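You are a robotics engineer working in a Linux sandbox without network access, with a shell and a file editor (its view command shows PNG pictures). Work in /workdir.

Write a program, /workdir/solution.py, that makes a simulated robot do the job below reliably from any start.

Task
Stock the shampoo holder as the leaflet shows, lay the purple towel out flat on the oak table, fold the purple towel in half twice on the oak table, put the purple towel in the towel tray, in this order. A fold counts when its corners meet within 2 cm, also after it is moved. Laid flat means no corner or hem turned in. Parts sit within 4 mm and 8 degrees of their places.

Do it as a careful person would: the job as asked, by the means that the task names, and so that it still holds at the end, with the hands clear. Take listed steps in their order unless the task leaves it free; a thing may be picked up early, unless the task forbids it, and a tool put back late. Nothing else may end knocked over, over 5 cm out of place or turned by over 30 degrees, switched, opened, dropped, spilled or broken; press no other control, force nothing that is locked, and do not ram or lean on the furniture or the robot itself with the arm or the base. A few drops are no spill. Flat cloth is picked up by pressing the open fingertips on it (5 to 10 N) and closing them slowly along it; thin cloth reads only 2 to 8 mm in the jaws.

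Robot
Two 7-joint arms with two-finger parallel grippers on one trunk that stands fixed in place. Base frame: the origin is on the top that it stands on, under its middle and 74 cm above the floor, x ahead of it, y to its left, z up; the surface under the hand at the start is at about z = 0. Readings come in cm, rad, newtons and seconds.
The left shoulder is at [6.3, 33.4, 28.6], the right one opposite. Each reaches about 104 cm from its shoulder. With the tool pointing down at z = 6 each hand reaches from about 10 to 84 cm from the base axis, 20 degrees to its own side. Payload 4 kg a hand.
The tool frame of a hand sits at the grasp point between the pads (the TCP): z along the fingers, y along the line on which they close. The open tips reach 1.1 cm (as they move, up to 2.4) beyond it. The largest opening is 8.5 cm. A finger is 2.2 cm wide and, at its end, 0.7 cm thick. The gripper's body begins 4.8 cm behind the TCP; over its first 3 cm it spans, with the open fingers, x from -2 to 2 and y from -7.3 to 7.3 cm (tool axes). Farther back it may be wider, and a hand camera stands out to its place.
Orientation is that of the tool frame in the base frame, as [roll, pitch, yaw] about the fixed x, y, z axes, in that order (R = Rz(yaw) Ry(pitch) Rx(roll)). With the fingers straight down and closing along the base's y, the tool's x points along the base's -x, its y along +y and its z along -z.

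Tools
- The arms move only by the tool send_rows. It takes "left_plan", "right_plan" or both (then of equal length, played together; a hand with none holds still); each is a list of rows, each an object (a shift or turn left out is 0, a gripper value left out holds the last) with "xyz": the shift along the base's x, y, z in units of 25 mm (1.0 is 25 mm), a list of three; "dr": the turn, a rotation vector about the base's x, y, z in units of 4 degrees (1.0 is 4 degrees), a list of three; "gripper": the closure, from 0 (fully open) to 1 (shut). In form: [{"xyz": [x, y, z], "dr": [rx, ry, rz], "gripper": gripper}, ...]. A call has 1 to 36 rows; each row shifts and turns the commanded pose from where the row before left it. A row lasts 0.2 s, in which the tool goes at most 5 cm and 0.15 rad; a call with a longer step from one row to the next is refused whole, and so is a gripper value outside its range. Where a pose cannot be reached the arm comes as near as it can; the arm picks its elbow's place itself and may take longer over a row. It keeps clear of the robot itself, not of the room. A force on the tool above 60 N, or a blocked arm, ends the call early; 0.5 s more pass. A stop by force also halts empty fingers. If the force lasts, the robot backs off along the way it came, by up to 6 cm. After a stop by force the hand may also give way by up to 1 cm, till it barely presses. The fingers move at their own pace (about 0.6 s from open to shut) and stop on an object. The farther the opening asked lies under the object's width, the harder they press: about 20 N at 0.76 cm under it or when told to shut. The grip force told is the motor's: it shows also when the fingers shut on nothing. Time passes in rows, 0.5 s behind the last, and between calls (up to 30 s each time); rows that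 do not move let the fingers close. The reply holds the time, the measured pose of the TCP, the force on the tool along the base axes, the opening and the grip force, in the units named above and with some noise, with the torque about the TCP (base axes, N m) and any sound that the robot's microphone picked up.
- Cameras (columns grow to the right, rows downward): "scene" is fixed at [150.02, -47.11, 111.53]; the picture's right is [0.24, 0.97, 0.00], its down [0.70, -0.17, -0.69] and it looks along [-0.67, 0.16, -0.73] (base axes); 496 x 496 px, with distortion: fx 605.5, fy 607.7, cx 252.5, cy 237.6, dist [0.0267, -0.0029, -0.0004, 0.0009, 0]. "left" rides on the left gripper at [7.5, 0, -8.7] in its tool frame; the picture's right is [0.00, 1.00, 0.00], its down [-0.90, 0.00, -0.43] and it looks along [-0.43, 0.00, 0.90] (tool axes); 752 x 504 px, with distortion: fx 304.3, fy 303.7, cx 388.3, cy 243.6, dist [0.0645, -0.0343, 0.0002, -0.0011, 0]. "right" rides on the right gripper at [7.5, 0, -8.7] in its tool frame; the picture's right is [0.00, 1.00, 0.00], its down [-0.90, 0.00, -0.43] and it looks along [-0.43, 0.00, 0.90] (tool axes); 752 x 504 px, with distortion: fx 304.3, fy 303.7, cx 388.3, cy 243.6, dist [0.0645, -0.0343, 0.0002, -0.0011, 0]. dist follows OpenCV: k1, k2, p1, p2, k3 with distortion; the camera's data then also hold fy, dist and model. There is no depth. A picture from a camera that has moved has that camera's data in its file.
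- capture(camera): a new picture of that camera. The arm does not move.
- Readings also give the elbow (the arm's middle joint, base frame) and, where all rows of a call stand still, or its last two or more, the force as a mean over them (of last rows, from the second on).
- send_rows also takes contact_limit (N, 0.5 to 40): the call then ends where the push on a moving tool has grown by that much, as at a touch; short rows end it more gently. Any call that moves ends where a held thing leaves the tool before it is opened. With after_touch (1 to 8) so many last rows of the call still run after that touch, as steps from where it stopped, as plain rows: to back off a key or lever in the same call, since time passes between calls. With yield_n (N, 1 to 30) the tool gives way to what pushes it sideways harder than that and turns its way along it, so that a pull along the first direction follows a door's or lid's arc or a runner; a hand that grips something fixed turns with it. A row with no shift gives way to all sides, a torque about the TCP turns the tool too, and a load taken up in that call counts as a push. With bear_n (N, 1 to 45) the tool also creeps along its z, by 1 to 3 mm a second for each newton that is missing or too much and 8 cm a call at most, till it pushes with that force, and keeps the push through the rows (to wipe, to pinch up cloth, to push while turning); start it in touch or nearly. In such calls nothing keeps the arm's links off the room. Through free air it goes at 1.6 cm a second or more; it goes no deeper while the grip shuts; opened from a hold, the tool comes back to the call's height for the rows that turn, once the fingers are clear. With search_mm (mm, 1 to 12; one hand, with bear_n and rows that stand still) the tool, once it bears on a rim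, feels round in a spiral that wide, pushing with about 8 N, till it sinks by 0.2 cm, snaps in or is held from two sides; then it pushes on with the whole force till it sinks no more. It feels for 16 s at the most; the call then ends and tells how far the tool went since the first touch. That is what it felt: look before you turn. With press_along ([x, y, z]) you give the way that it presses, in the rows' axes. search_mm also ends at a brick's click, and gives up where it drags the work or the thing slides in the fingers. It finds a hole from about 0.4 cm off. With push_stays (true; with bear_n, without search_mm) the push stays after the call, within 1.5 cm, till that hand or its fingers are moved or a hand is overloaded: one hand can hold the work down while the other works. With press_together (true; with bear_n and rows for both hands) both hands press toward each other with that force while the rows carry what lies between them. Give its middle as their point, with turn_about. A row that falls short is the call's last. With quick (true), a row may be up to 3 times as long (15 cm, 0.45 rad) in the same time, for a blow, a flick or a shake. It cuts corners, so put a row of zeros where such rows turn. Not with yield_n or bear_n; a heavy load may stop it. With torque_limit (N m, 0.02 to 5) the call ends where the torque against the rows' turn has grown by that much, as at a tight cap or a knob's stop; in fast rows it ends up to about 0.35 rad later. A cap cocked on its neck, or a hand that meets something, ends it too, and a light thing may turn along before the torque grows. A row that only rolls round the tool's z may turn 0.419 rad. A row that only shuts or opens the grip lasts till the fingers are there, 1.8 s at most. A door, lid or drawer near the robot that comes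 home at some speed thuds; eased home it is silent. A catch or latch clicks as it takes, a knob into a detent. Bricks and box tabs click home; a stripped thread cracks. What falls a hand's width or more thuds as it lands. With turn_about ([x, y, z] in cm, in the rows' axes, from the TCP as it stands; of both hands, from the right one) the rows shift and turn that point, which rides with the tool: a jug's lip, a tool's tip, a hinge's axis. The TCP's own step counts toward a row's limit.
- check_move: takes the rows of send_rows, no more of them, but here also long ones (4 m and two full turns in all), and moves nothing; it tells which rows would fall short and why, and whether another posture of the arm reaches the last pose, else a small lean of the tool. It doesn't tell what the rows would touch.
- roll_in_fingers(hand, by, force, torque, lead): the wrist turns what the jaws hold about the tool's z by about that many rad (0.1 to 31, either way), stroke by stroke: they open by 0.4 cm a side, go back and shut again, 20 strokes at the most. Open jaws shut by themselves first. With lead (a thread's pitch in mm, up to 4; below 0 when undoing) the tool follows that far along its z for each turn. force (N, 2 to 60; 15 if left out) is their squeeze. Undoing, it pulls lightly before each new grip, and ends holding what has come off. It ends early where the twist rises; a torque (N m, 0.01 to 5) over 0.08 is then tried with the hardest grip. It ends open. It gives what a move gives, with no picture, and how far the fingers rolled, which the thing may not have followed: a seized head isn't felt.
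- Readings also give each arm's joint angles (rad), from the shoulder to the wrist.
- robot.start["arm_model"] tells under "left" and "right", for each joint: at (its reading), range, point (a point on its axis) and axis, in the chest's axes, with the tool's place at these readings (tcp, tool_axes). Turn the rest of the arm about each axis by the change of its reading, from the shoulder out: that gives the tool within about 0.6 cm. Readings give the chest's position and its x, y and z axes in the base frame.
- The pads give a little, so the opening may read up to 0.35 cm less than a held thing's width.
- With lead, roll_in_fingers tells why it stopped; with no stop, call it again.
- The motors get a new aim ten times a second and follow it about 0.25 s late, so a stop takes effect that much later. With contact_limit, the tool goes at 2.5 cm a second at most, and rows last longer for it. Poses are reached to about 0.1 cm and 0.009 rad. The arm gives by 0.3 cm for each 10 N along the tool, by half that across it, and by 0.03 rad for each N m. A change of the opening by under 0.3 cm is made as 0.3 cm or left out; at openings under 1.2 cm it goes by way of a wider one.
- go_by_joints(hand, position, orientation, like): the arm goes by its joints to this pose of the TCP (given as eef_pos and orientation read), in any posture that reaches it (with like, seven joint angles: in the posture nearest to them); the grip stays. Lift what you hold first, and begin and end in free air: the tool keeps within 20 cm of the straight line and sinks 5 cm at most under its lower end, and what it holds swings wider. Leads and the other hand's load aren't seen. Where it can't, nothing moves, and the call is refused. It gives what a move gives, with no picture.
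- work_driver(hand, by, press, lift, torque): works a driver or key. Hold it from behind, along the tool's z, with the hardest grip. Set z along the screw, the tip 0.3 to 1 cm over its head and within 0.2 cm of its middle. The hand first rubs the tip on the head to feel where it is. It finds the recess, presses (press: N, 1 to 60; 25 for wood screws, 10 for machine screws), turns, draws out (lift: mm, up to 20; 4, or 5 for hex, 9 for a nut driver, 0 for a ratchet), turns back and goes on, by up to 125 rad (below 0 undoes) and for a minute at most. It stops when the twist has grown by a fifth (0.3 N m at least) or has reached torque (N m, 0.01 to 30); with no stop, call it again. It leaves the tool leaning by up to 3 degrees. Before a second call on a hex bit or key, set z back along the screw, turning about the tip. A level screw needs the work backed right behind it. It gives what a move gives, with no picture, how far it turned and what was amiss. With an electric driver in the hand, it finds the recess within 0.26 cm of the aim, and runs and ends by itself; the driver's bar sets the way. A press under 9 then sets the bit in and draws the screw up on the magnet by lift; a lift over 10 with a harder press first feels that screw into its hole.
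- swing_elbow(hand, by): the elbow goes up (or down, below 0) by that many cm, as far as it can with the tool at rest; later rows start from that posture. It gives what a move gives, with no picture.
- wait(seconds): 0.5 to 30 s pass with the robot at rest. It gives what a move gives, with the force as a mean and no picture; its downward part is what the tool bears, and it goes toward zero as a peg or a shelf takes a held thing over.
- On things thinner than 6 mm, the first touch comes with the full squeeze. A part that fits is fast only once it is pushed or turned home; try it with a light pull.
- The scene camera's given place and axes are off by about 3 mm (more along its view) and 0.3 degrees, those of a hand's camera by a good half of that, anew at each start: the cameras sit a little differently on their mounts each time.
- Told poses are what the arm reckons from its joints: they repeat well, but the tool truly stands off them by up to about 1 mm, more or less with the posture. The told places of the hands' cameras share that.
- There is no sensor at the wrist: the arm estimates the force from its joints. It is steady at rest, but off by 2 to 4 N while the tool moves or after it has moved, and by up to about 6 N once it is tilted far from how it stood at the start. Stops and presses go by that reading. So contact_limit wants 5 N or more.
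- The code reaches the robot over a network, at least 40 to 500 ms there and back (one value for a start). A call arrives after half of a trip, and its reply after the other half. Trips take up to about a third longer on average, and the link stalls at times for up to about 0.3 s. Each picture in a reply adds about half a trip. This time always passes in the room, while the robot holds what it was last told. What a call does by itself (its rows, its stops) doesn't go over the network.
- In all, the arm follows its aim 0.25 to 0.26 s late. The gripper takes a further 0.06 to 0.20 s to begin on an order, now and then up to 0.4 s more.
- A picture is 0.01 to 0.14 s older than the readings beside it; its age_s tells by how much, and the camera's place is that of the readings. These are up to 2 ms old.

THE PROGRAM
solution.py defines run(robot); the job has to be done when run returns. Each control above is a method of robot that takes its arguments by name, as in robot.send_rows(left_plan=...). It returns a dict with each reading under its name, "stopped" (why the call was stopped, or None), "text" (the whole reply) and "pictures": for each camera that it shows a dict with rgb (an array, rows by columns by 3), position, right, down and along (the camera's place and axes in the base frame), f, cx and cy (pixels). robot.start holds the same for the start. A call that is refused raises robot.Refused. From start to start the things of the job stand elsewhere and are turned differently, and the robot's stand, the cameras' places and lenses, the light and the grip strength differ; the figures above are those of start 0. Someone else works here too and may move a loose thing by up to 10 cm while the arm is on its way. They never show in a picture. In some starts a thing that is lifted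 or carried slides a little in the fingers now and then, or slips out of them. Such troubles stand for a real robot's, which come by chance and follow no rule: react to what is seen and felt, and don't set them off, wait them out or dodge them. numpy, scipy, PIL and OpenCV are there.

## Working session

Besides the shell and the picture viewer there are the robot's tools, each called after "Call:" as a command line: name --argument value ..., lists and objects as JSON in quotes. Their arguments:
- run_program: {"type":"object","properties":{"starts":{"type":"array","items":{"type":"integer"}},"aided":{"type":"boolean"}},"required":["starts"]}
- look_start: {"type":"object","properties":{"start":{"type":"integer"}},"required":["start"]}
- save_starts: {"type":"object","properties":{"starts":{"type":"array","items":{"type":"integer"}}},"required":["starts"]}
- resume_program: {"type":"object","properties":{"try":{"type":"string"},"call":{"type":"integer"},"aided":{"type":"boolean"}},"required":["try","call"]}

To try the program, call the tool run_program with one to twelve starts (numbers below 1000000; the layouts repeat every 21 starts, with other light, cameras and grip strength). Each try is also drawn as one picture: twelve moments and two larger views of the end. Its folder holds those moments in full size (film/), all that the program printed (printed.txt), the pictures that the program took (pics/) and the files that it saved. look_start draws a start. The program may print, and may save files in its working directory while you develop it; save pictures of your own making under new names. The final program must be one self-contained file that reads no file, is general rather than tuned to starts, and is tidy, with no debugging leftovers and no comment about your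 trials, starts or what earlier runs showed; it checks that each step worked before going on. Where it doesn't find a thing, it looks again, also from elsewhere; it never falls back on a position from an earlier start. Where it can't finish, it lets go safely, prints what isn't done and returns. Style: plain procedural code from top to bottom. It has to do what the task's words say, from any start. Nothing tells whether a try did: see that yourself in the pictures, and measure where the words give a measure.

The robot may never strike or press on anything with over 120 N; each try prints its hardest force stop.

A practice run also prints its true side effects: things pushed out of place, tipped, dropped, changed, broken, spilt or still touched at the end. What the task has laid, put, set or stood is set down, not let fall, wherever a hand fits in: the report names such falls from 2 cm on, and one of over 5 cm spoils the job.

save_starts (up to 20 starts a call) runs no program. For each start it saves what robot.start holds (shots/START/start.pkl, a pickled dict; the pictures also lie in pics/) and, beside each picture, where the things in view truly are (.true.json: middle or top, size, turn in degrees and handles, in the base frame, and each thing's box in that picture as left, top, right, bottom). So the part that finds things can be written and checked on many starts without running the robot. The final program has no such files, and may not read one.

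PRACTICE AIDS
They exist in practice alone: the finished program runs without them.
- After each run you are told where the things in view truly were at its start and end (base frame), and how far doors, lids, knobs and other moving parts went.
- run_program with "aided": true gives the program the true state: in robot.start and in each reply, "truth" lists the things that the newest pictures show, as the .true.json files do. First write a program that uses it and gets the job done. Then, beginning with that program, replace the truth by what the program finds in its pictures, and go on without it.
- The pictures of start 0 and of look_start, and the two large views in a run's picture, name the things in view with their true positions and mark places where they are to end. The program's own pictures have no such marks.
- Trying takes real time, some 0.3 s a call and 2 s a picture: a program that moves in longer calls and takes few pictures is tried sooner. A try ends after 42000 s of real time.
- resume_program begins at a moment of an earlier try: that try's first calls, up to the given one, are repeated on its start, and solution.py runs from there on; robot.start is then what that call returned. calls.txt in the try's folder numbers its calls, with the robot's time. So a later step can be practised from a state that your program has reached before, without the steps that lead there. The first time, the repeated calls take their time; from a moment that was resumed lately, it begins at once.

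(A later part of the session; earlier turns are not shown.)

```bash
cd /workdir; cat src/e_main.py src/z_dev.py exp/r3.py src/d_view.py
```

```text
# ---------------------------------------------------------------- the job

def run(robot):
    state.update(robot=robot, reading=robot.start, setbacks=0)
    steps = [(survey, 'finding the things'),
             (stock_holder, 'stocking the shampoo holder'),
             (put_towel_away, 'laying out the purple towel, folding it twice and putting it in the tray'),
             (stock_holder, 'checking that the holder is still stocked')]
    try:
        while steps:
            steps[0][0]()
            steps.pop(0)
    except Trouble as trouble:
        print(f'Stopped, since {trouble}. Not done: ' + '; '.join(words for _, words in steps))
    draw_back()


# ---- development hooks
import builtins, pickle, time, traceback
_log = open('log.txt', 'a')
import collections
TRUTH = collections.defaultdict(lambda: collections.defaultdict(lambda: None))
def log(*a):
    builtins.print(f"[{state.get('reading', {}).get('clock', 0):.0f}]", *a, file=_log); _log.flush()
def r1(v, n=1): return np.round(np.array(v, float), n).tolist()
_call = call
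def call(control, **arguments):
    r = _call(control, **arguments)
    state['calls'] = state.get('calls', 0) + 1
    for t in r.get('truth') or []: TRUTH[t['name']] = t
    if control != 'check_move':
        for l in r['text'].split('\n'):
            k = l.split(':')[0]
            if not (k in ('clock', 'chest position', 'chest axes', 'taken', 'stops so far', 'hardest press of base, trunk or arm so far') or k.split('_', 1)[-1] in ('eef_pos', 'orientation', 'force', 'torque', 'width', 'finger_force', 'joint angles', 'elbow', 'mean force') or 'joints allow' in k or control == 'capture'):
                log('   >', state['calls'], l[:200])
    return r
TN = {'shampoo bottle': 'small shampoo bottle', 'rinse bottle': 'small rinse bottle', 'tonic bottle': 'scalp tonic bottle', 'mask tub': 'small mask tub', 'scalp brush': 'scalp brush'}
def tr(name):
    t = TRUTH.get(TN.get(name, name), {})
    return [t.get('centre')] + [(k, v) for k, v in t.items() if k not in ('name', 'centre', 'box', 'size', 'yaw')]
def true_seat(name):
    t = TRUTH.get('shampoo holder')
    return state.get('aided') and r1(placed(np.array([*t['centre'][:2], np.radians(t['yaw'])]), PARTS[name]['seat']), 2)
_digest = digest
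def digest(camera, picture):
    v = _digest(camera, picture)
    state['shots'] = n = state.get('shots', 0) + 1
    keep = {k: picture[k] for k in picture if k != 'rgb'}
    pickle.dump(dict(keep, name=camera, png=cv2.imencode('.png', np.asarray(picture['rgb']))[1], truth={k: dict(v) for k, v in TRUTH.items()}, world=dict(world), blocks=dict(blocks), frames=dict(frames), stocked=set(stocked),
                     state={k: x for k, x in state.items() if k not in ('robot', 'reading')},
                     reading={k: x for k, x in state['reading'].items() if k not in ('pictures', 'truth')}), open(f'shot{n:03d}.pkl', 'wb'))
    log('   shot', n, camera, 'call', state.get('calls'))
    return v
def rel(hand, name):
    if not state.get('aided'): return None
    call('check_move', left_plan=[{}])
    P, R = pose(hand)
    return r1((np.array(TRUTH[TN[name]]['centre']) - P) @ R, 2), tr(name)
import collections
def tt():
    if not state.get('aided'): return None
    call('check_move', left_plan=[{}])
    t = TRUTH['purple towel']; C = np.array(t['own_corners'])
    s = f"T {t['own_corners']} open {t['lies_open']} top {t['top_z']}"
    if t['lies_open'] < 0.56: s += ' gaps ' + ' '.join(f"{i}{j}:{length((C[i] - C[j])[:2]):.1f}" for i, j in ((0, 1), (3, 2), (0, 3), (1, 2), (0, 2), (1, 3)))
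    return s
def log_corners(origin, axes, shots, corners, support):
    f = lambda x: ' '.join(f'{a:5.1f}' for a in x)
    s = f'EST {widest_gap(corners):.2f} u {f(corners[:, 0])} v {f(corners[:, 1])} support {support:.0f} shots {shots}'
    C = None
    if state.get('aided'):
        tt(); C = (np.array(TRUTH['purple towel']['own_corners']) - origin) @ axes.T
        C = C[np.argsort(length(C[:, :2]))[:len(corners)]]; C = C[np.argsort(C[:, 2])]
        s += f'\n      TRU {widest_gap(C[:, :2]):.2f} u {f(C[:, 0])} v {f(C[:, 1])} z {f(C[:, 2] + origin[2])}'
    log('CORNERS', 'half' if len(corners) == 2 else 'tray' if origin[2] > 1.4 else 'table', '\n     ', s)
    pickle.dump(dict(origin=origin, axes=axes, shots=shots, est=corners, score=support, true=C), open(f'corners{shots[-1]:03d}.pkl', 'wb'))


_run = run
def run(robot):
    state['aided'] = bool(robot.start.get('truth'))
    for t in robot.start.get('truth') or []: TRUTH[t['name']] = t
    try: _run(robot); log('END', tt())
    except Exception: log(traceback.format_exc()); raise
V = dict(shear=0.85, short1=3.0, skew=0.4, short2=4.95, v2=5.6, side2=0.55, v3=3.2, pull=9.2, at=(15.0, 3.1), rounds=120, table=1.75, final=1.75,
         z4=1.65,
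         lay=((-16, -5, 22), (-15, -4.8, 15), (-5, -1.8, 9), (-1, -0.4, 6.5), (1.0, 0.3, 6.0), (0, 0, 4.6)))

LIMIT = 1400
class Timeout(BaseException): pass
_obs = observe_towel
def observe_towel(*a):
    if state['reading']['clock'] > LIMIT and (not a or a[0] < 1.0) or state['reading']['clock'] > LIMIT + 120: raise Timeout()
    return _obs(*a)
def play_strokes():
    for z in dice.permutation([1.7, 1.9, 2.1, 2.1]):
        with suppress(Trouble):
            corner = np.array(TRUTH['purple towel']['own_corners'])[:, :2].mean(0) + (0.5, 0.3) @ state['ways']
            stroke(corner, state['ways'], 1.5 * direction(dice.uniform(0, 2 * np.pi)), float(z))
_run1 = run
def run(robot):
    global dice
    dice = np.random.default_rng(int(abs(robot.start['left_eef_pos'][0]) * 1000))
    try:
        _run1(robot)
        while state['reading']['clock'] < LIMIT:
            play_strokes()
            if state['reading']['clock'] > LIMIT - 420: break
            log('AGAIN'); put_towel_away(); log('END', tt())
    except Timeout: log('TIMEOUT')
    except Exception: log(traceback.format_exc())


# ---------------------------------------------------------------- measuring how the corners meet
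# A folded towel's "ways" are the unit vectors toward its open end and its open side.

# Near an open corner each layer is a slab. It may be shifted, sloped, skewed and bent by usual amounts.
SLAB = np.array([(u, v, z) for z in (0.24, -0.24) for u, v in ((0, 0), (0, -2.2), (0, -9), (-9, -9), (-9, 0), (-2.2, 0))])
SLAB_EDGES = np.array([(0, 1, 7, 6), (1, 2, 8, 7), (0, 5, 11, 6), (5, 4, 10, 11)])
SLAB_TERMS = np.c_[np.ones(12), -SLAB[:, :2] / 2.2, np.maximum(-SLAB[:, :2] / 2.2 - 1, 0)]
SLAB_CHANGES = np.array([amount * np.outer(SLAB_TERMS[:, term], np.eye(3)[axis]) for amount, term, axis in
                         ((1.2, 0, 0), (1.2, 0, 1), (0.35, 0, 2), (0.3, 1, 2), (0.3, 2, 2), (0.1, 1, 1), (0.1, 2, 0),
                          (0.15, 3, 2), (0.15, 4, 2))])
# For the four layers, from the lowest up: the usual shift of each in those amounts, and how firmly it is expected.
# The outer layers, which go round the second fold, end short of the inner ones; the lowest layer lies nearly flat.
LAYERS = 4
USUAL = np.pad([(0.3, 0.15, -2.6), (0.9, 0.1, -0.9), (0.95, 0.25, 0.6), (0.0, 0.1, 2.6)], ((0, 0), (0, 6)))
FIRMNESS = [(1, 1, 5, 10, 10, 0.3, 0.3, 10, 10)] + [(1.5, 1.5, 1, 1, 1, 0.3, 0.3, 1, 1)] * 2 + [(0.7, 0.7, 1, 1, 1, 0.3, 0.3, 1, 1)]
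PATCH = 62
AIMS = np.array([tool(heading, tilt, roll) for heading in HEADINGS for tilt in np.arange(-1.0, 0.7, 0.2) for roll in (-0.4, 0, 0.4)])
LENS = np.array([(0, 1, 0), (-0.9, 0, -0.43), (-0.43, 0, 0.9)])


def own_ways(ways):
    """The towel's axes as last seen, pointing like the given ones."""
    axes = direction(world['towel'][2] + np.arange(4) * np.pi / 2)
    return axes[np.argmax(ways @ axes.T, 1)]


def corner_of(outline, ways):
    """Where the rim lines that face these two ways meet."""
    centre, reach = world['towel'][:2], ((outline - world['towel'][:2]) @ ways.T).max(0)
    rims = [rim_point(outline, centre + (reach[1 - k] - 4) * ways[1 - k], ways[k]) for k in (0, 1)]
    return centre + ((rims - centre) * ways).sum(1) @ ways


def look_from(eye, target):
    """A view of a point from a given place, by whichever hand gets there."""
    x, y, z = (((target - eye) @ AIMS) @ LENS.T).T
    rotations = AIMS[(abs(x) < 0.8 * z) & (y > -0.5 * z) & (y < 0)]
    positions, scores = eye - rotations @ CAMERA, []
    for hand in HANDS:
        gap = np.minimum(slack(hand, positions, rotations), clearance(hand, (positions, rotations), OPEN, alone=True) - 1.5)
        gap = np.minimum(gap, positions[:, 2] - 5)
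        twist = abs(posture(hand, positions, rotations)[4] - posture(hand, *pose(hand))[4])
        effort = 0.5 * twist + rotations[:, 2, 2] + 0.05 * length(positions - pose(hand)[0])
        scores.append(np.where(gap > 0, 2 * np.minimum(gap, 1.5) - effort, -np.inf))
    if not np.isfinite(scores).any():
        raise Trouble('no viewpoint is within reach')
    side, best = np.unravel_index(np.argmax(scores), np.shape(scores))
    park(HANDS[1 - side])
    travel(HANDS[side], (positions[best], rotations[best]), OPEN)
    log('   view', tt())
    return look(HANDS[side])


def corner_patch(view, origin, axes):
    """A view's square round the open corner, as maps (edges across rows, edges across columns, weight, cloth),
    and the matrix that projects into it from the corner's own axes."""
    view = dict(view, usable=view['usable'].copy())
    for x, y, yaw, half_x, half_y, _, top in blocks['tray']:
        if length(view['position'][:2] - (x, y)) < length(view['position'][:2] - origin[:2]) + 12 and length(origin[:2] - (x, y)) < 16:
            rim = placed(np.array([x, y, yaw]), rectangle((2 * half_x + 0.3, 2 * half_y + 0.3)))
            blank_out(view, np.vstack([at_height(rim, 0.0), at_height(rim, top + 0.1)]))
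    centre = np.round(project(view, origin))
    rgb, usable, purple = [cv2.getRectSubPix(view[layer].astype(np.float32), (2 * PATCH + 1,) * 2, tuple(centre.tolist()))
                           for layer in ('rgb', 'usable', 'cloth')]
    weight = usable * np.clip((PATCH - 2 - np.hypot(*np.mgrid[-PATCH:PATCH + 1, -PATCH:PATCH + 1])) / 35, 0, 1)
    maps = []
    for axis, line in enumerate(((11, 1), (1, 11))):
        step = length(np.diff(np.log(rgb + 6), axis=axis, append=0))
        step -= ndimage.median_filter(step, line)
        crest = step >= ndimage.maximum_filter1d(step, 3, axis=axis)
        maps.append(weight * crest * cv2.dilate(purple, np.ones((5, 5))) * np.tanh(np.maximum(step - 0.01, 0) / 0.08))
    cloth = np.minimum(usable * (2 * purple - 1), weight * (2 * purple - 1))
    probes = np.array(list(itertools.product((-4, -1, 2), (-4, -1, 2), (-2, 0, 2), (1,))), float)
    points = origin + probes[:, :3] @ axes
    depths = (points - view['position']) @ view['axes'][2:].T
    pixels = np.c_[project(view, points) - centre + PATCH, np.ones(len(points))]
    return np.array(maps + [weight, cloth], np.float32), np.linalg.lstsq(probes, pixels * depths, rcond=None)[0]


def slabs(guess):
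    """A guess has a row of changes for each layer, then two rows for small shifts of the pictures."""
    return SLAB + np.tensordot(guess[:-2], SLAB_CHANGES, 1)


def draw_slabs(guess, matrices):
    """The slabs' faces, numbered, as each view would show them; the views lie one below the other."""
    points = slabs(guess).reshape(-1, 3) @ matrices[:, :3] + matrices[:, 3:]
    pixels = points[..., :2] / points[..., 2:] + 0.7 * guess[-2:, :len(matrices)].T[:, None]
    pixels = np.round(16 * pixels).astype(np.int32).reshape(len(matrices), -1, len(SLAB), 2)
    images = np.zeros((len(matrices), 2 * PATCH + 1, 2 * PATCH + 1), np.uint8)
    for image, outlines, edges in zip(images, pixels, pixels[:, :, SLAB_EDGES].copy()):
        for layer in range(len(outlines)):
            for k, face in enumerate([*edges[layer], outlines[layer, :6]]):
                cv2.fillConvexPoly(image, face, 3 * layer + k // 2 + 1, shift=4)
    return np.concatenate(images)


def slab_judge(patches, bands):
    """A score for guesses: it gains by each seen edge that a drawn one lies near, and loses by drawn ones that are not seen."""
    *edges, weight, cloth = np.concatenate([maps for maps, _ in patches], 1)
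    matrices = np.array([matrix for _, matrix in patches])
    kernels = [[np.ones(np.roll((band, 1), axis), np.uint8) for band in bands] for axis in (0, 1)]
    unseen = [np.maximum(weight - sum(cv2.dilate(edge, kernel) for kernel in own), 0) for edge, own in zip(edges, kernels)]
    crests = [(np.flatnonzero(edge), edge[edge > 0]) for edge in edges]

    def score(guess):
        faces = draw_slabs(guess, matrices)
        total = 0.12 * np.vdot(cloth, faces > 0)
        for axis, (cells, strengths) in enumerate(crests):
            drawn = (faces != np.roll(faces, -1, axis)).view(np.uint8)
            total += sum(cv2.dilate(drawn, kernel).ravel()[cells] for kernel in kernels[axis]) @ strengths / 2
            total -= 0.25 * np.vdot(unseen[axis], drawn)
        return total / len(patches)
    return score


def oddness(guess):
    """What a guess loses by being unusual, and by layers that pass through each other."""
    overlap = np.maximum(0.45 - np.diff(slabs(guess)[:, 0, 2]), 0).sum()
    return np.vdot(FIRMNESS, (guess[:-2] - USUAL) ** 2) + (guess[-2:] ** 2).sum() + 100 * overlap


def anneal(guess, judge, heat, stride, steps=300):
    best, (rows, count) = judge(guess) - oddness(guess), guess.shape
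    for step in range(steps):
        trial, (turn, row) = guess.copy(), divmod(step, rows - 1)
        trial[row + (row == rows - 2) * (turn % 2)] += (random.normal(0, stride, count) * np.exp(random.uniform(-3, 0))
                                                        * (random.random(count) < 0.35))
        value = judge(trial) - oddness(trial)
        if value > best - heat * (1 - step / steps) * random.exponential():
            guess, best = trial, value
    return best, guess


def fit_slabs(patches):
    """The guess that fits best, and how much its least seen layer adds to the score.

    Several guesses are annealed side by side, and take over single layers from each other."""
    loose, close = slab_judge(patches, (3, 7)), slab_judge(patches, (1, 3))
    pool, shifts = [], np.arange(len(SLAB_CHANGES)) < 2
    for _ in range(12):
        guess = np.pad(USUAL + random.normal(0, 0.6, USUAL.shape) * shifts, ((0, 2), (0, 0)))
        pool.append(anneal(anneal(guess, loose, 0.6, 1.5)[1], close, 0.3, 1.0))
    for turn in range(18 * LAYERS):
        index, layer = random.integers(len(pool)), turn % LAYERS
        guess, trials = pool[index][1], []
        for source, row in [pair for _, donor in pool for pair in enumerate(donor[:-2])]:
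            if length(row[:2] - guess[layer, :2]) > 0.25:
                trials.append(guess.copy())
                trials[-1][layer] = row if source == layer else np.r_[row[:2], guess[layer, 2], row[3:]]
        guess = max(trials, key=lambda trial: loose(trial) - oddness(trial) + random.normal(0, 1.6), default=guess)
        pool[index] = max(pool[index], anneal(guess, close, 0.3, 1.0), key=lambda fit: fit[0])
        pool.sort(key=lambda fit: -fit[0])
        if turn % 24 == 23:
            pool[-4:] = pool[:4]
    guess = max((anneal(guess, close, 0.1, 0.4, 600) for _, guess in pool[:3]), key=lambda fit: fit[0])[1]
    withdrawn = guess - 5 * np.eye(len(guess))[:LAYERS, :, None] * shifts
    return guess, close(guess) - max(map(close, withdrawn))


def measure_corners(corner, ways):
    """Where the layers' corners lie along the towel's ways, from the lowest layer up, seen from above and from low angles."""
    in_tray = within(world['tray'], TRAY, corner) > 0
    origin, axes = at_height(corner - (1.2, 0.6) @ ways, 1.2 + 0.45 * in_tray), np.vstack([at_height(ways, 0.0), UP])
    patches, shots = [], []
    for azimuth, elevation in ((0.8, 1.55), (0.8, 1.05), (0.0, 0.5 + 0.15 * in_tray), (0.8, 0.55), (1.57, 0.45)):
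        for rise in (0.0, 0.2):
            with suppress(Trouble):
                eye = origin + 18.5 * (at_height(np.cos(elevation + rise) * direction(azimuth), np.sin(elevation + rise)) @ axes)
                patches.append(corner_patch(look_from(eye, origin), origin, axes))
                shots.append(state['shots'])
                break
    if len(patches) < 2:
        raise Trouble("the towel's corners were not seen")
    guess, support = fit_slabs(patches)
    corners = slabs(guess)[:, 0, :2]
    log_corners(origin, axes, shots, corners, support)
    if support < 15:
        raise Spoiled('not all corners are to be seen')
    return corners


def widest_gap(corners):
    return length(corners[..., None, :] - corners[..., None, :, :]).max((-1, -2))
```

```bash
cd /workdir; cat src/a_core.py
```

```text
"""Stock the shampoo holder, then flatten, fold and put away the purple towel.

Lengths are in cm, angles in rad. A pose is (position, rotation matrix) of a hand's TCP;
a path is the same pair with one more leading axis.
"""
import itertools
from collections import Counter
from contextlib import suppress

import cv2
import numpy as np
from scipy import ndimage, optimize
from scipy.spatial.transform import Rotation

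HANDS = ('left', 'right')
SIDE = {'left': 1, 'right': -1}
SHOULDER = {'left': np.array([6.0, 33.0, 28.6]), 'right': np.array([6.0, -33.0, 28.6])}
UPPER_ARM, FOREARM, HAND_LENGTH = 42.08, 31.43, 30.95
CAMERA = np.array([7.5, 0.0, -8.7])
OPEN = 8.5
HEADINGS = np.radians(np.arange(0, 360, 15))
UP = np.array([0.0, 0.0, 1.0])

state = {}       # the robot and its latest readings
world = {}       # name -> (x, y, yaw) of each thing as last seen
frames = {}      # name -> (foot, rotation) of each part for the holder, with z along its axis
blocks = {}      # name -> rounded boxes (x, y, yaw, half length, half width, radius, top) to keep clear of
stocked = set()  # the parts that sit in the holder
lost = set()     # the parts that have to be looked for
random = np.random.default_rng(0)


class Trouble(Exception):
    """A step did not go as planned."""


class Spoiled(Trouble):
    """The folds are not good enough, so the towel has to be laid out anew."""


# ---------------------------------------------------------------- geometry

def wrap(angle):
    return (angle + np.pi) % (2 * np.pi) - np.pi


def length(v):
    return np.linalg.norm(v, axis=-1)


def unit(v):
    return v / np.maximum(length(v), 1e-9)[..., None]


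def direction(angle):
    return np.stack([np.cos(angle), np.sin(angle)], -1)


def bearing(v):
    return np.arctan2(v[..., 1], v[..., 0])


def normal(v):
    return np.stack([-v[..., 1], v[..., 0]], -1)


def at_height(xy, z):
    xy = np.asarray(xy, float)[..., :2]
    return np.concatenate([xy, np.broadcast_to(z, xy.shape[:-1])[..., None]], -1)


def placed(place, points):
    """Points given in a thing's own frame, in the base frame."""
    points = np.array(points, float)
    axis = direction(place[2])
    points[..., :2] = place[:2] + points[..., :1] * axis + points[..., 1:2] * normal(axis)
    return points


def rectangle(size):
    return np.array([[1, 1], [-1, 1], [-1, -1], [1, -1]]) * np.array(size) / 2


def turned(vector):
    return Rotation.from_rotvec(vector).as_matrix()


def tool(heading, tilt=0.0, roll=0.0):
    """Fingers down, camera facing along heading; tilt swings the fingers forward, roll to the left."""
    return Rotation.from_euler('ZXY', [heading, roll, np.pi - tilt]).as_matrix()


def heading_of(rotation):
    return bearing(rotation[..., :2, 1]) - np.pi / 2


def fingertip(opening):
    """How far the tips reach beyond the TCP at this opening."""
    return 5.7 * np.sqrt(1 - ((opening / 2 - 0.6) / 5.7) ** 2) - 3.3


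# ---------------------------------------------------------------- reach and clearance

def pose(hand):
    reading = state['reading']
    rotation = Rotation.from_euler('xyz', reading[hand + '_orientation']).as_matrix()
    return np.array(reading[hand + '_eef_pos'], float), rotation


def opening(hand):
    return state['reading'][hand + '_width']


def force(hand):
    return np.array(state['reading'][hand + '_force'], float)


def posture(hand, position, rotation):
    """Elbow, wrist, shoulder-to-wrist span, wrist bend and wrist twist with the elbow up."""
    axis = rotation[..., 2]
    wrist = position - HAND_LENGTH * axis
    span = length(wrist - SHOULDER[hand])
    along = unit(wrist - SHOULDER[hand])
    ahead = np.clip((UPPER_ARM ** 2 - FOREARM ** 2 + span ** 2) / (2 * span), 0, UPPER_ARM)[..., None]
    elbow = SHOULDER[hand] + ahead * along + np.sqrt(UPPER_ARM ** 2 - ahead ** 2) * unit(UP - along[..., 2:] * along)
    forearm = unit(wrist - elbow)
    bend = np.arccos(np.clip((forearm * axis).sum(-1), -1, 1))
    hinge = np.cross(forearm, axis)
    twist = np.arctan2((hinge * rotation[..., 0]).sum(-1), (hinge * rotation[..., 1]).sum(-1))
    return elbow, wrist, span, bend, -twist % (2 * np.pi)


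def slack(hand, position, rotation):
    """How far inside the arm's limits each pose lies, roughly in cm; below 0 it is out of reach."""
    _, wrist, span, bend, twist = posture(hand, position, rotation)
    offset = wrist - SHOULDER[hand]
    return np.minimum.reduce([71.5 - span, span - 26.0, 30 * (1.97 - bend), 30 * (bend - 0.3),
                              20 * (np.pi - 0.3 - abs(twist - np.pi)),
                              length(offset[..., :2]) - 14.0, 20 * (2.4 - abs(bearing(offset)))])


def hand_spheres(width):
    """Spheres (x, y, z, radius) in the tool frame that cover fingers, body, camera and wrist."""
    tip = fingertip(width)
    half = [(0.55, width / 2 + 0.35, tip - 0.6, 0.6), (-0.55, width / 2 + 0.35, tip - 0.6, 0.6),
            (0, width / 2 + 0.4, tip - 2.2, 1.15), (0, width / 2 + 0.9, tip - 4.2, 1.6),
            (0, 0.25 * width + 3.2, -4.6, 1.7), (0, 0.12 * width + 4.3, -6.8, 2.1), (0, 1.6, -6.8, 2.1),
            (7.8, 3.0, -10.2, 2.3)]
    middle = [(7.8, 0, -10.2, 2.3), (5.0, 0, -12.5, 2.5), (0, 0, -11.0, 4.2)]
    middle += [(0, 0, -z, 4.7) for z in (15, 19, 23, 27, 31)]
    return np.array(half + [(x, -y, z, r) for x, y, z, r in half] + middle)


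def spheres(hand, position, rotation, width, load=None):
    """Centres and radii for hand, load and arm at each pose, and how many of them are not on the arm.

    A load is rows of (x, y, z in the tool frame, drop straight down from there, radius)."""
    own = np.insert(hand_spheres(width), 3, 0.0, axis=1)
    own = own if load is None else np.vstack([own, load])
    centres = position[..., None, :] + own[:, :3] @ np.swapaxes(rotation, -1, -2) - own[:, 3:4] * UP
    elbow, wrist = (joint[..., None, :] for joint in posture(hand, position, rotation)[:2])
    forearm = wrist + (elbow - wrist) * np.linspace(0.2, 1, 5)[:, None]
    upper_arm = elbow + (SHOULDER[hand] - elbow) * np.linspace(0.12, 0.84, 7)[:, None]
    return np.concatenate([centres, forearm, upper_arm], -2), np.r_[own[:, 4], [4.8] * 5, [5.0] * 7], len(own)


def box_distance(points, boxes):
    """Distance of each point from the nearest of the rounded boxes."""
    x, y, yaw, half_x, half_y, radius, top = np.array(boxes, float).T
    dx, dy = points[..., :1] - x, points[..., 1:2] - y
    a = abs(dx * np.cos(yaw) + dy * np.sin(yaw)) - half_x
    b = abs(dy * np.cos(yaw) - dx * np.sin(yaw)) - half_y
    side = np.hypot(np.maximum(a, 0), np.maximum(b, 0)) + np.minimum(np.maximum(a, b), 0) - radius
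    above = points[..., 2:] - top
    return (np.hypot(np.maximum(side, 0), np.maximum(above, 0)) + np.minimum(np.maximum(side, above), 0)).min(-1)


def stand_boxes(hands=HANDS):
    """The robot's camera post and the feet of the given arms."""
    feet = [(*SHOULDER[hand][:2], 0, 0, 0, 5.5, 35) for hand in hands]
    return [(0, 0, 0, 0, 0, 6.0, 16), (0, 0, 0, 0, 0, 3.5, 150)] + feet


def other(hand):
    return HANDS[1 - HANDS.index(hand)]


def arms_apart(first, second):
    gaps = length(first[0][..., :, None, :] - second[0][..., None, :, :]) - first[1][:, None] - second[1]
    return gaps.min((-1, -2))


def clearance(hand, path, width, load=None, ignore=(), alone=False):
    """The least gap to things, the stand and (unless alone) the other arm at each pose."""
    centres, radii, count = spheres(hand, *path, width, load)
    boxes = stand_boxes([other(hand)]) + [box for name in blocks if name not in ignore for box in blocks[name]]
    gap = (box_distance(centres, boxes) - radii).min(-1)
    gap = np.minimum(gap, (box_distance(centres, stand_boxes([hand])[-1:]) - radii)[..., :count].min(-1))
    gap = np.minimum(gap, (centres[..., 2] - radii)[..., radii > 1.8].min(-1))
    if not alone:
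        resting = spheres(other(hand), *pose(other(hand)), opening(other(hand)))
        gap = np.minimum(gap, arms_apart((centres, radii), resting) - 3.0)
    return gap


def leaned(hand, position, rotation, wanted=1.0):
    """The pose leaned outward or inward just enough to be within reach."""
    angles = np.array(sorted(np.arange(-0.6, 1.25, 0.05), key=abs))
    axis = at_height(-normal(unit((position - SHOULDER[hand])[:2])), 0.0)
    options = turned(angles[:, None] * axis) @ rotation
    room = slack(hand, position[None], options)
    return position, options[np.argmax(np.minimum(room, wanted))]


# ---------------------------------------------------------------- motion

def through(routes, step=4.0):
    """Paths of equal length through the way poses of each hand, none turning past the wrist's stop."""
    paths = {hand: ([], []) for hand in routes}
    for leg in range(len(next(iter(routes.values()))) - 1):
        moves, count = {}, 1
        for hand, poses in routes.items():
            ends = poses[leg:leg + 2]
            joints = [posture(hand, *end) for end in ends]
            start, goal = (bearing(wrist - SHOULDER[hand]) + twist for _, wrist, _, _, twist in joints)
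            spin = goal - start + wrap(heading_of(ends[1][1]) - heading_of(ends[0][1]) - goal + start)
            rest = Rotation.from_matrix(turned(-spin * UP) @ ends[1][1] @ ends[0][1].T).as_rotvec()
            moves[hand] = spin, rest
            count = max(count, length(ends[1][0] - ends[0][0]) / step, np.hypot(spin, length(rest)) / 0.135)
        share = np.linspace(0, 1, int(np.ceil(count)) + 1)[1:, None]
        for hand, (spin, rest) in moves.items():
            (start, rotation), (goal, _) = routes[hand][leg:leg + 2]
            paths[hand][0].append(start + share * (goal - start))
            paths[hand][1].append(turned(share * spin * UP) @ turned(share * rest) @ rotation)
    return {hand: (np.concatenate(path[0]), np.concatenate(path[1])) for hand, path in paths.items()}


def path_through(hand, poses, step=4.0):
    return through({hand: poses}, step)[hand]


def call(control, **arguments):
    try:
        reply = getattr(state['robot'], control)(**arguments)
    except state['robot'].Refused as refusal:
        raise Trouble(f'{control} was refused: {refusal}')
    if 'left_eef_pos' in reply:
        state['reading'] = reply
    return reply


def play(paths, widths=None, **options):
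    """Sends the paths, with an opening for each row if given; tells whether they ran to their end."""
    plans = {}
    for hand, (positions, rotations) in paths.items():
        here, facing = pose(hand)
        shifts = np.diff(np.vstack([here, positions]), axis=0) / 2.5
        before = np.concatenate([facing[None], rotations[:-1]])
        turns = Rotation.from_matrix(rotations @ np.swapaxes(before, 1, 2)).as_rotvec(degrees=True) / 4
        plans[hand] = [{'xyz': shift.tolist(), 'dr': turn.tolist()} for shift, turn in zip(shifts, turns)]
        if widths is not None:
            for row, width in zip(plans[hand], np.broadcast_to(widths, len(shifts))):
                row['gripper'] = float(np.clip(1 - width / OPEN, 0, 1))
    for first in range(0, len(next(iter(plans.values()))), 36):
        reply = call('send_rows', **{hand + '_plan': rows[first:first + 36] for hand, rows in plans.items()}, **options)
        for hand, (positions, rotations) in paths.items():
            here, facing = pose(hand)
            last = min(first + 36, len(positions)) - 1
            astray = Rotation.from_matrix(facing @ rotations[last].T).magnitude()
            if reply['stopped'] or length(here - positions[last]) > 1.5 or astray > 0.12:
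                return False
    return True


def move(routes, step=3.0, width=None, **options):
    """Moves each hand straight from where it is through its way poses."""
    return play(through({hand: [pose(hand)] + poses for hand, poses in routes.items()}, step), width, **options)


def set_opening(hands, width):
    row = {'gripper': float(np.clip(1 - width / OPEN, 0, 1))}
    call('send_rows', **{hand + '_plan': [row] for hand in hands})


def detours(hand, start, goal, low):
    """Ever higher and more roundabout lists of way poses between two poses; to stay low, it goes round things first."""
    positions, rotations = path_through(hand, [start, goal])

    def lifted(end, height, shift=(0.0, 0.0)):
        return leaned(hand, at_height(end[0][:2] + shift, max(height, end[0][2])), end[1])

    def roundabout(height, scatter):
        middle = random.choice(positions), random.choice(rotations)
        return [lifted(start, random.uniform(0, height), random.normal(0, 3, 2)),
                lifted(middle, height, random.normal(0, scatter, 2)),
                lifted(goal, random.uniform(0, height), random.normal(0, 3, 2))]

    yield []
    for height in range(10, 47, 2 if low else 6):
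        yield [lifted(start, height), lifted(goal, height)]
        yield from (roundabout(height, 10) for _ in range(25 * low))
    yield from (roundabout(random.uniform(12, 48), 14) for _ in range(400))


def route(hand, start, goal, width, load=None, ignore=(), step=4.0):
    """A path that is within reach and clear of everything, or None. A load is kept low and over the table."""
    ends = np.array([start[0], goal[0]]), np.array([start[1], goal[1]])
    end_gaps, end_slack = clearance(hand, ends, width, load, ignore), slack(hand, *ends)
    if arms_apart(spheres(hand, *goal, width), spheres(other(hand), *pose(other(hand)), opening(other(hand)))) < 1.5:
        return None
    for ways in detours(hand, start, goal, load is not None):
        positions, rotations = path = path_through(hand, [start] + ways + [goal], min(step, 2.5))
        if slack(hand, *path).min() < min(0, end_slack.min() - 0.3):
            continue
        if load is not None and within(world['table'], TABLE, positions).min() < min(10, within(world['table'], TABLE, ends[0]).min() - 2):
            continue
        from_ends = length(positions[:, None] - ends[0])
        needed = np.minimum(2.5, (end_gaps - 0.3 + 0.2 * from_ends).min(1))
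        if (clearance(hand, path, width, load, ignore) >= needed).all():
            return path_through(hand, [start] + ways + [goal], step)
    return None


def raise_elbow(hand):
    """The elbow drifts sideways as the wrist turns; this brings it back to the top, where all plans assume it."""
    off = posture(hand, *pose(hand))[0] - state['reading'][hand + '_elbow']
    if length(off) > 9:
        t = state['reading']['clock']
        call('swing_elbow', hand=hand, by=float(off[2] + 1))
        log('   elbow', r1(off), r1(posture(hand, *pose(hand))[0] - state['reading'][hand + '_elbow']), r1(state['reading']['clock'] - t))


def travel(hand, goal, width=None, load=None, ignore=(), step=4.0):
    """Takes a hand round all obstacles to a pose, setting its opening on the way if one is given."""
    path = route(hand, pose(hand), goal, max(opening(hand), width or 0), load, ignore, step)
    if path is None:
        raise Trouble(f'the {hand} hand has no free way')
    for first in range(0, len(path[0]), 14):
        raise_elbow(hand)
        if not play({hand: [part[first:first + 14] for part in path]}, width):
            raise Trouble(f'the {hand} hand did not arrive')
    raise_elbow(hand)


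def overhead(hand, azimuth, radius=42.0, height=42.0, tilt=-0.45):
    """A high pose, its azimuth counted toward the arm's own side."""
    azimuth *= SIDE[hand]
    return at_height(SHOULDER[hand][:2] + radius * direction(azimuth), height), tool(azimuth + np.pi, tilt)


def contorted(hand):
    """Whether the shoulder has swung through to its other posture, which lies close to the joints' stops."""
    return abs(state['reading'][hand + '_joint angles'][2]) > 1.6


def park(hand):
    goal = overhead(hand, 0.7, radius=38.0, height=38.0, tilt=-0.2)
    if length(pose(hand)[0] - goal[0]) > 1:
        travel(hand, goal, OPEN)
    if contorted(hand):
        log('   contorted', hand)
        straighten(hand, goal)


def straighten(hand, goal):
    """Lifts a hand clear, then goes to a high pose in the elbow-up posture that all plans assume."""
    position, rotation = pose(hand)
    if position[2] < 36:
        inward = unit(position - SHOULDER[hand])[:2] * np.clip(length((position - SHOULDER[hand])[:2]) - 55, 0, 6)
        move({hand: [(at_height(position[:2] - inward, 37.0), rotation)]})
    elbow, wrist, span, bend, twist = posture(hand, *goal)
    flex = np.arccos((span ** 2 - UPPER_ARM ** 2 - FOREARM ** 2) / (2 * UPPER_ARM * FOREARM))
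    joints = [-SIDE[hand] * bearing(wrist - SHOULDER[hand]), np.arccos(unit(elbow - SHOULDER[hand])[2]),
              0, flex, 0, bend, SIDE[hand] * (np.pi - twist)]
    call('go_by_joints', hand=hand, position=goal[0].tolist(), like=[float(angle) for angle in joints],
         orientation=Rotation.from_matrix(goal[1]).as_euler('xyz').tolist())


def draw_back():
    """Takes both hands up and out of the way, by their joints if no planned way gets them there."""
    for hand in sorted(HANDS, key=lambda hand: -pose(hand)[0][2]):
        try:
            park(hand)
        except Trouble:
            with suppress(Trouble):
                straighten(hand, overhead(hand, *SURVEY[0]))
```

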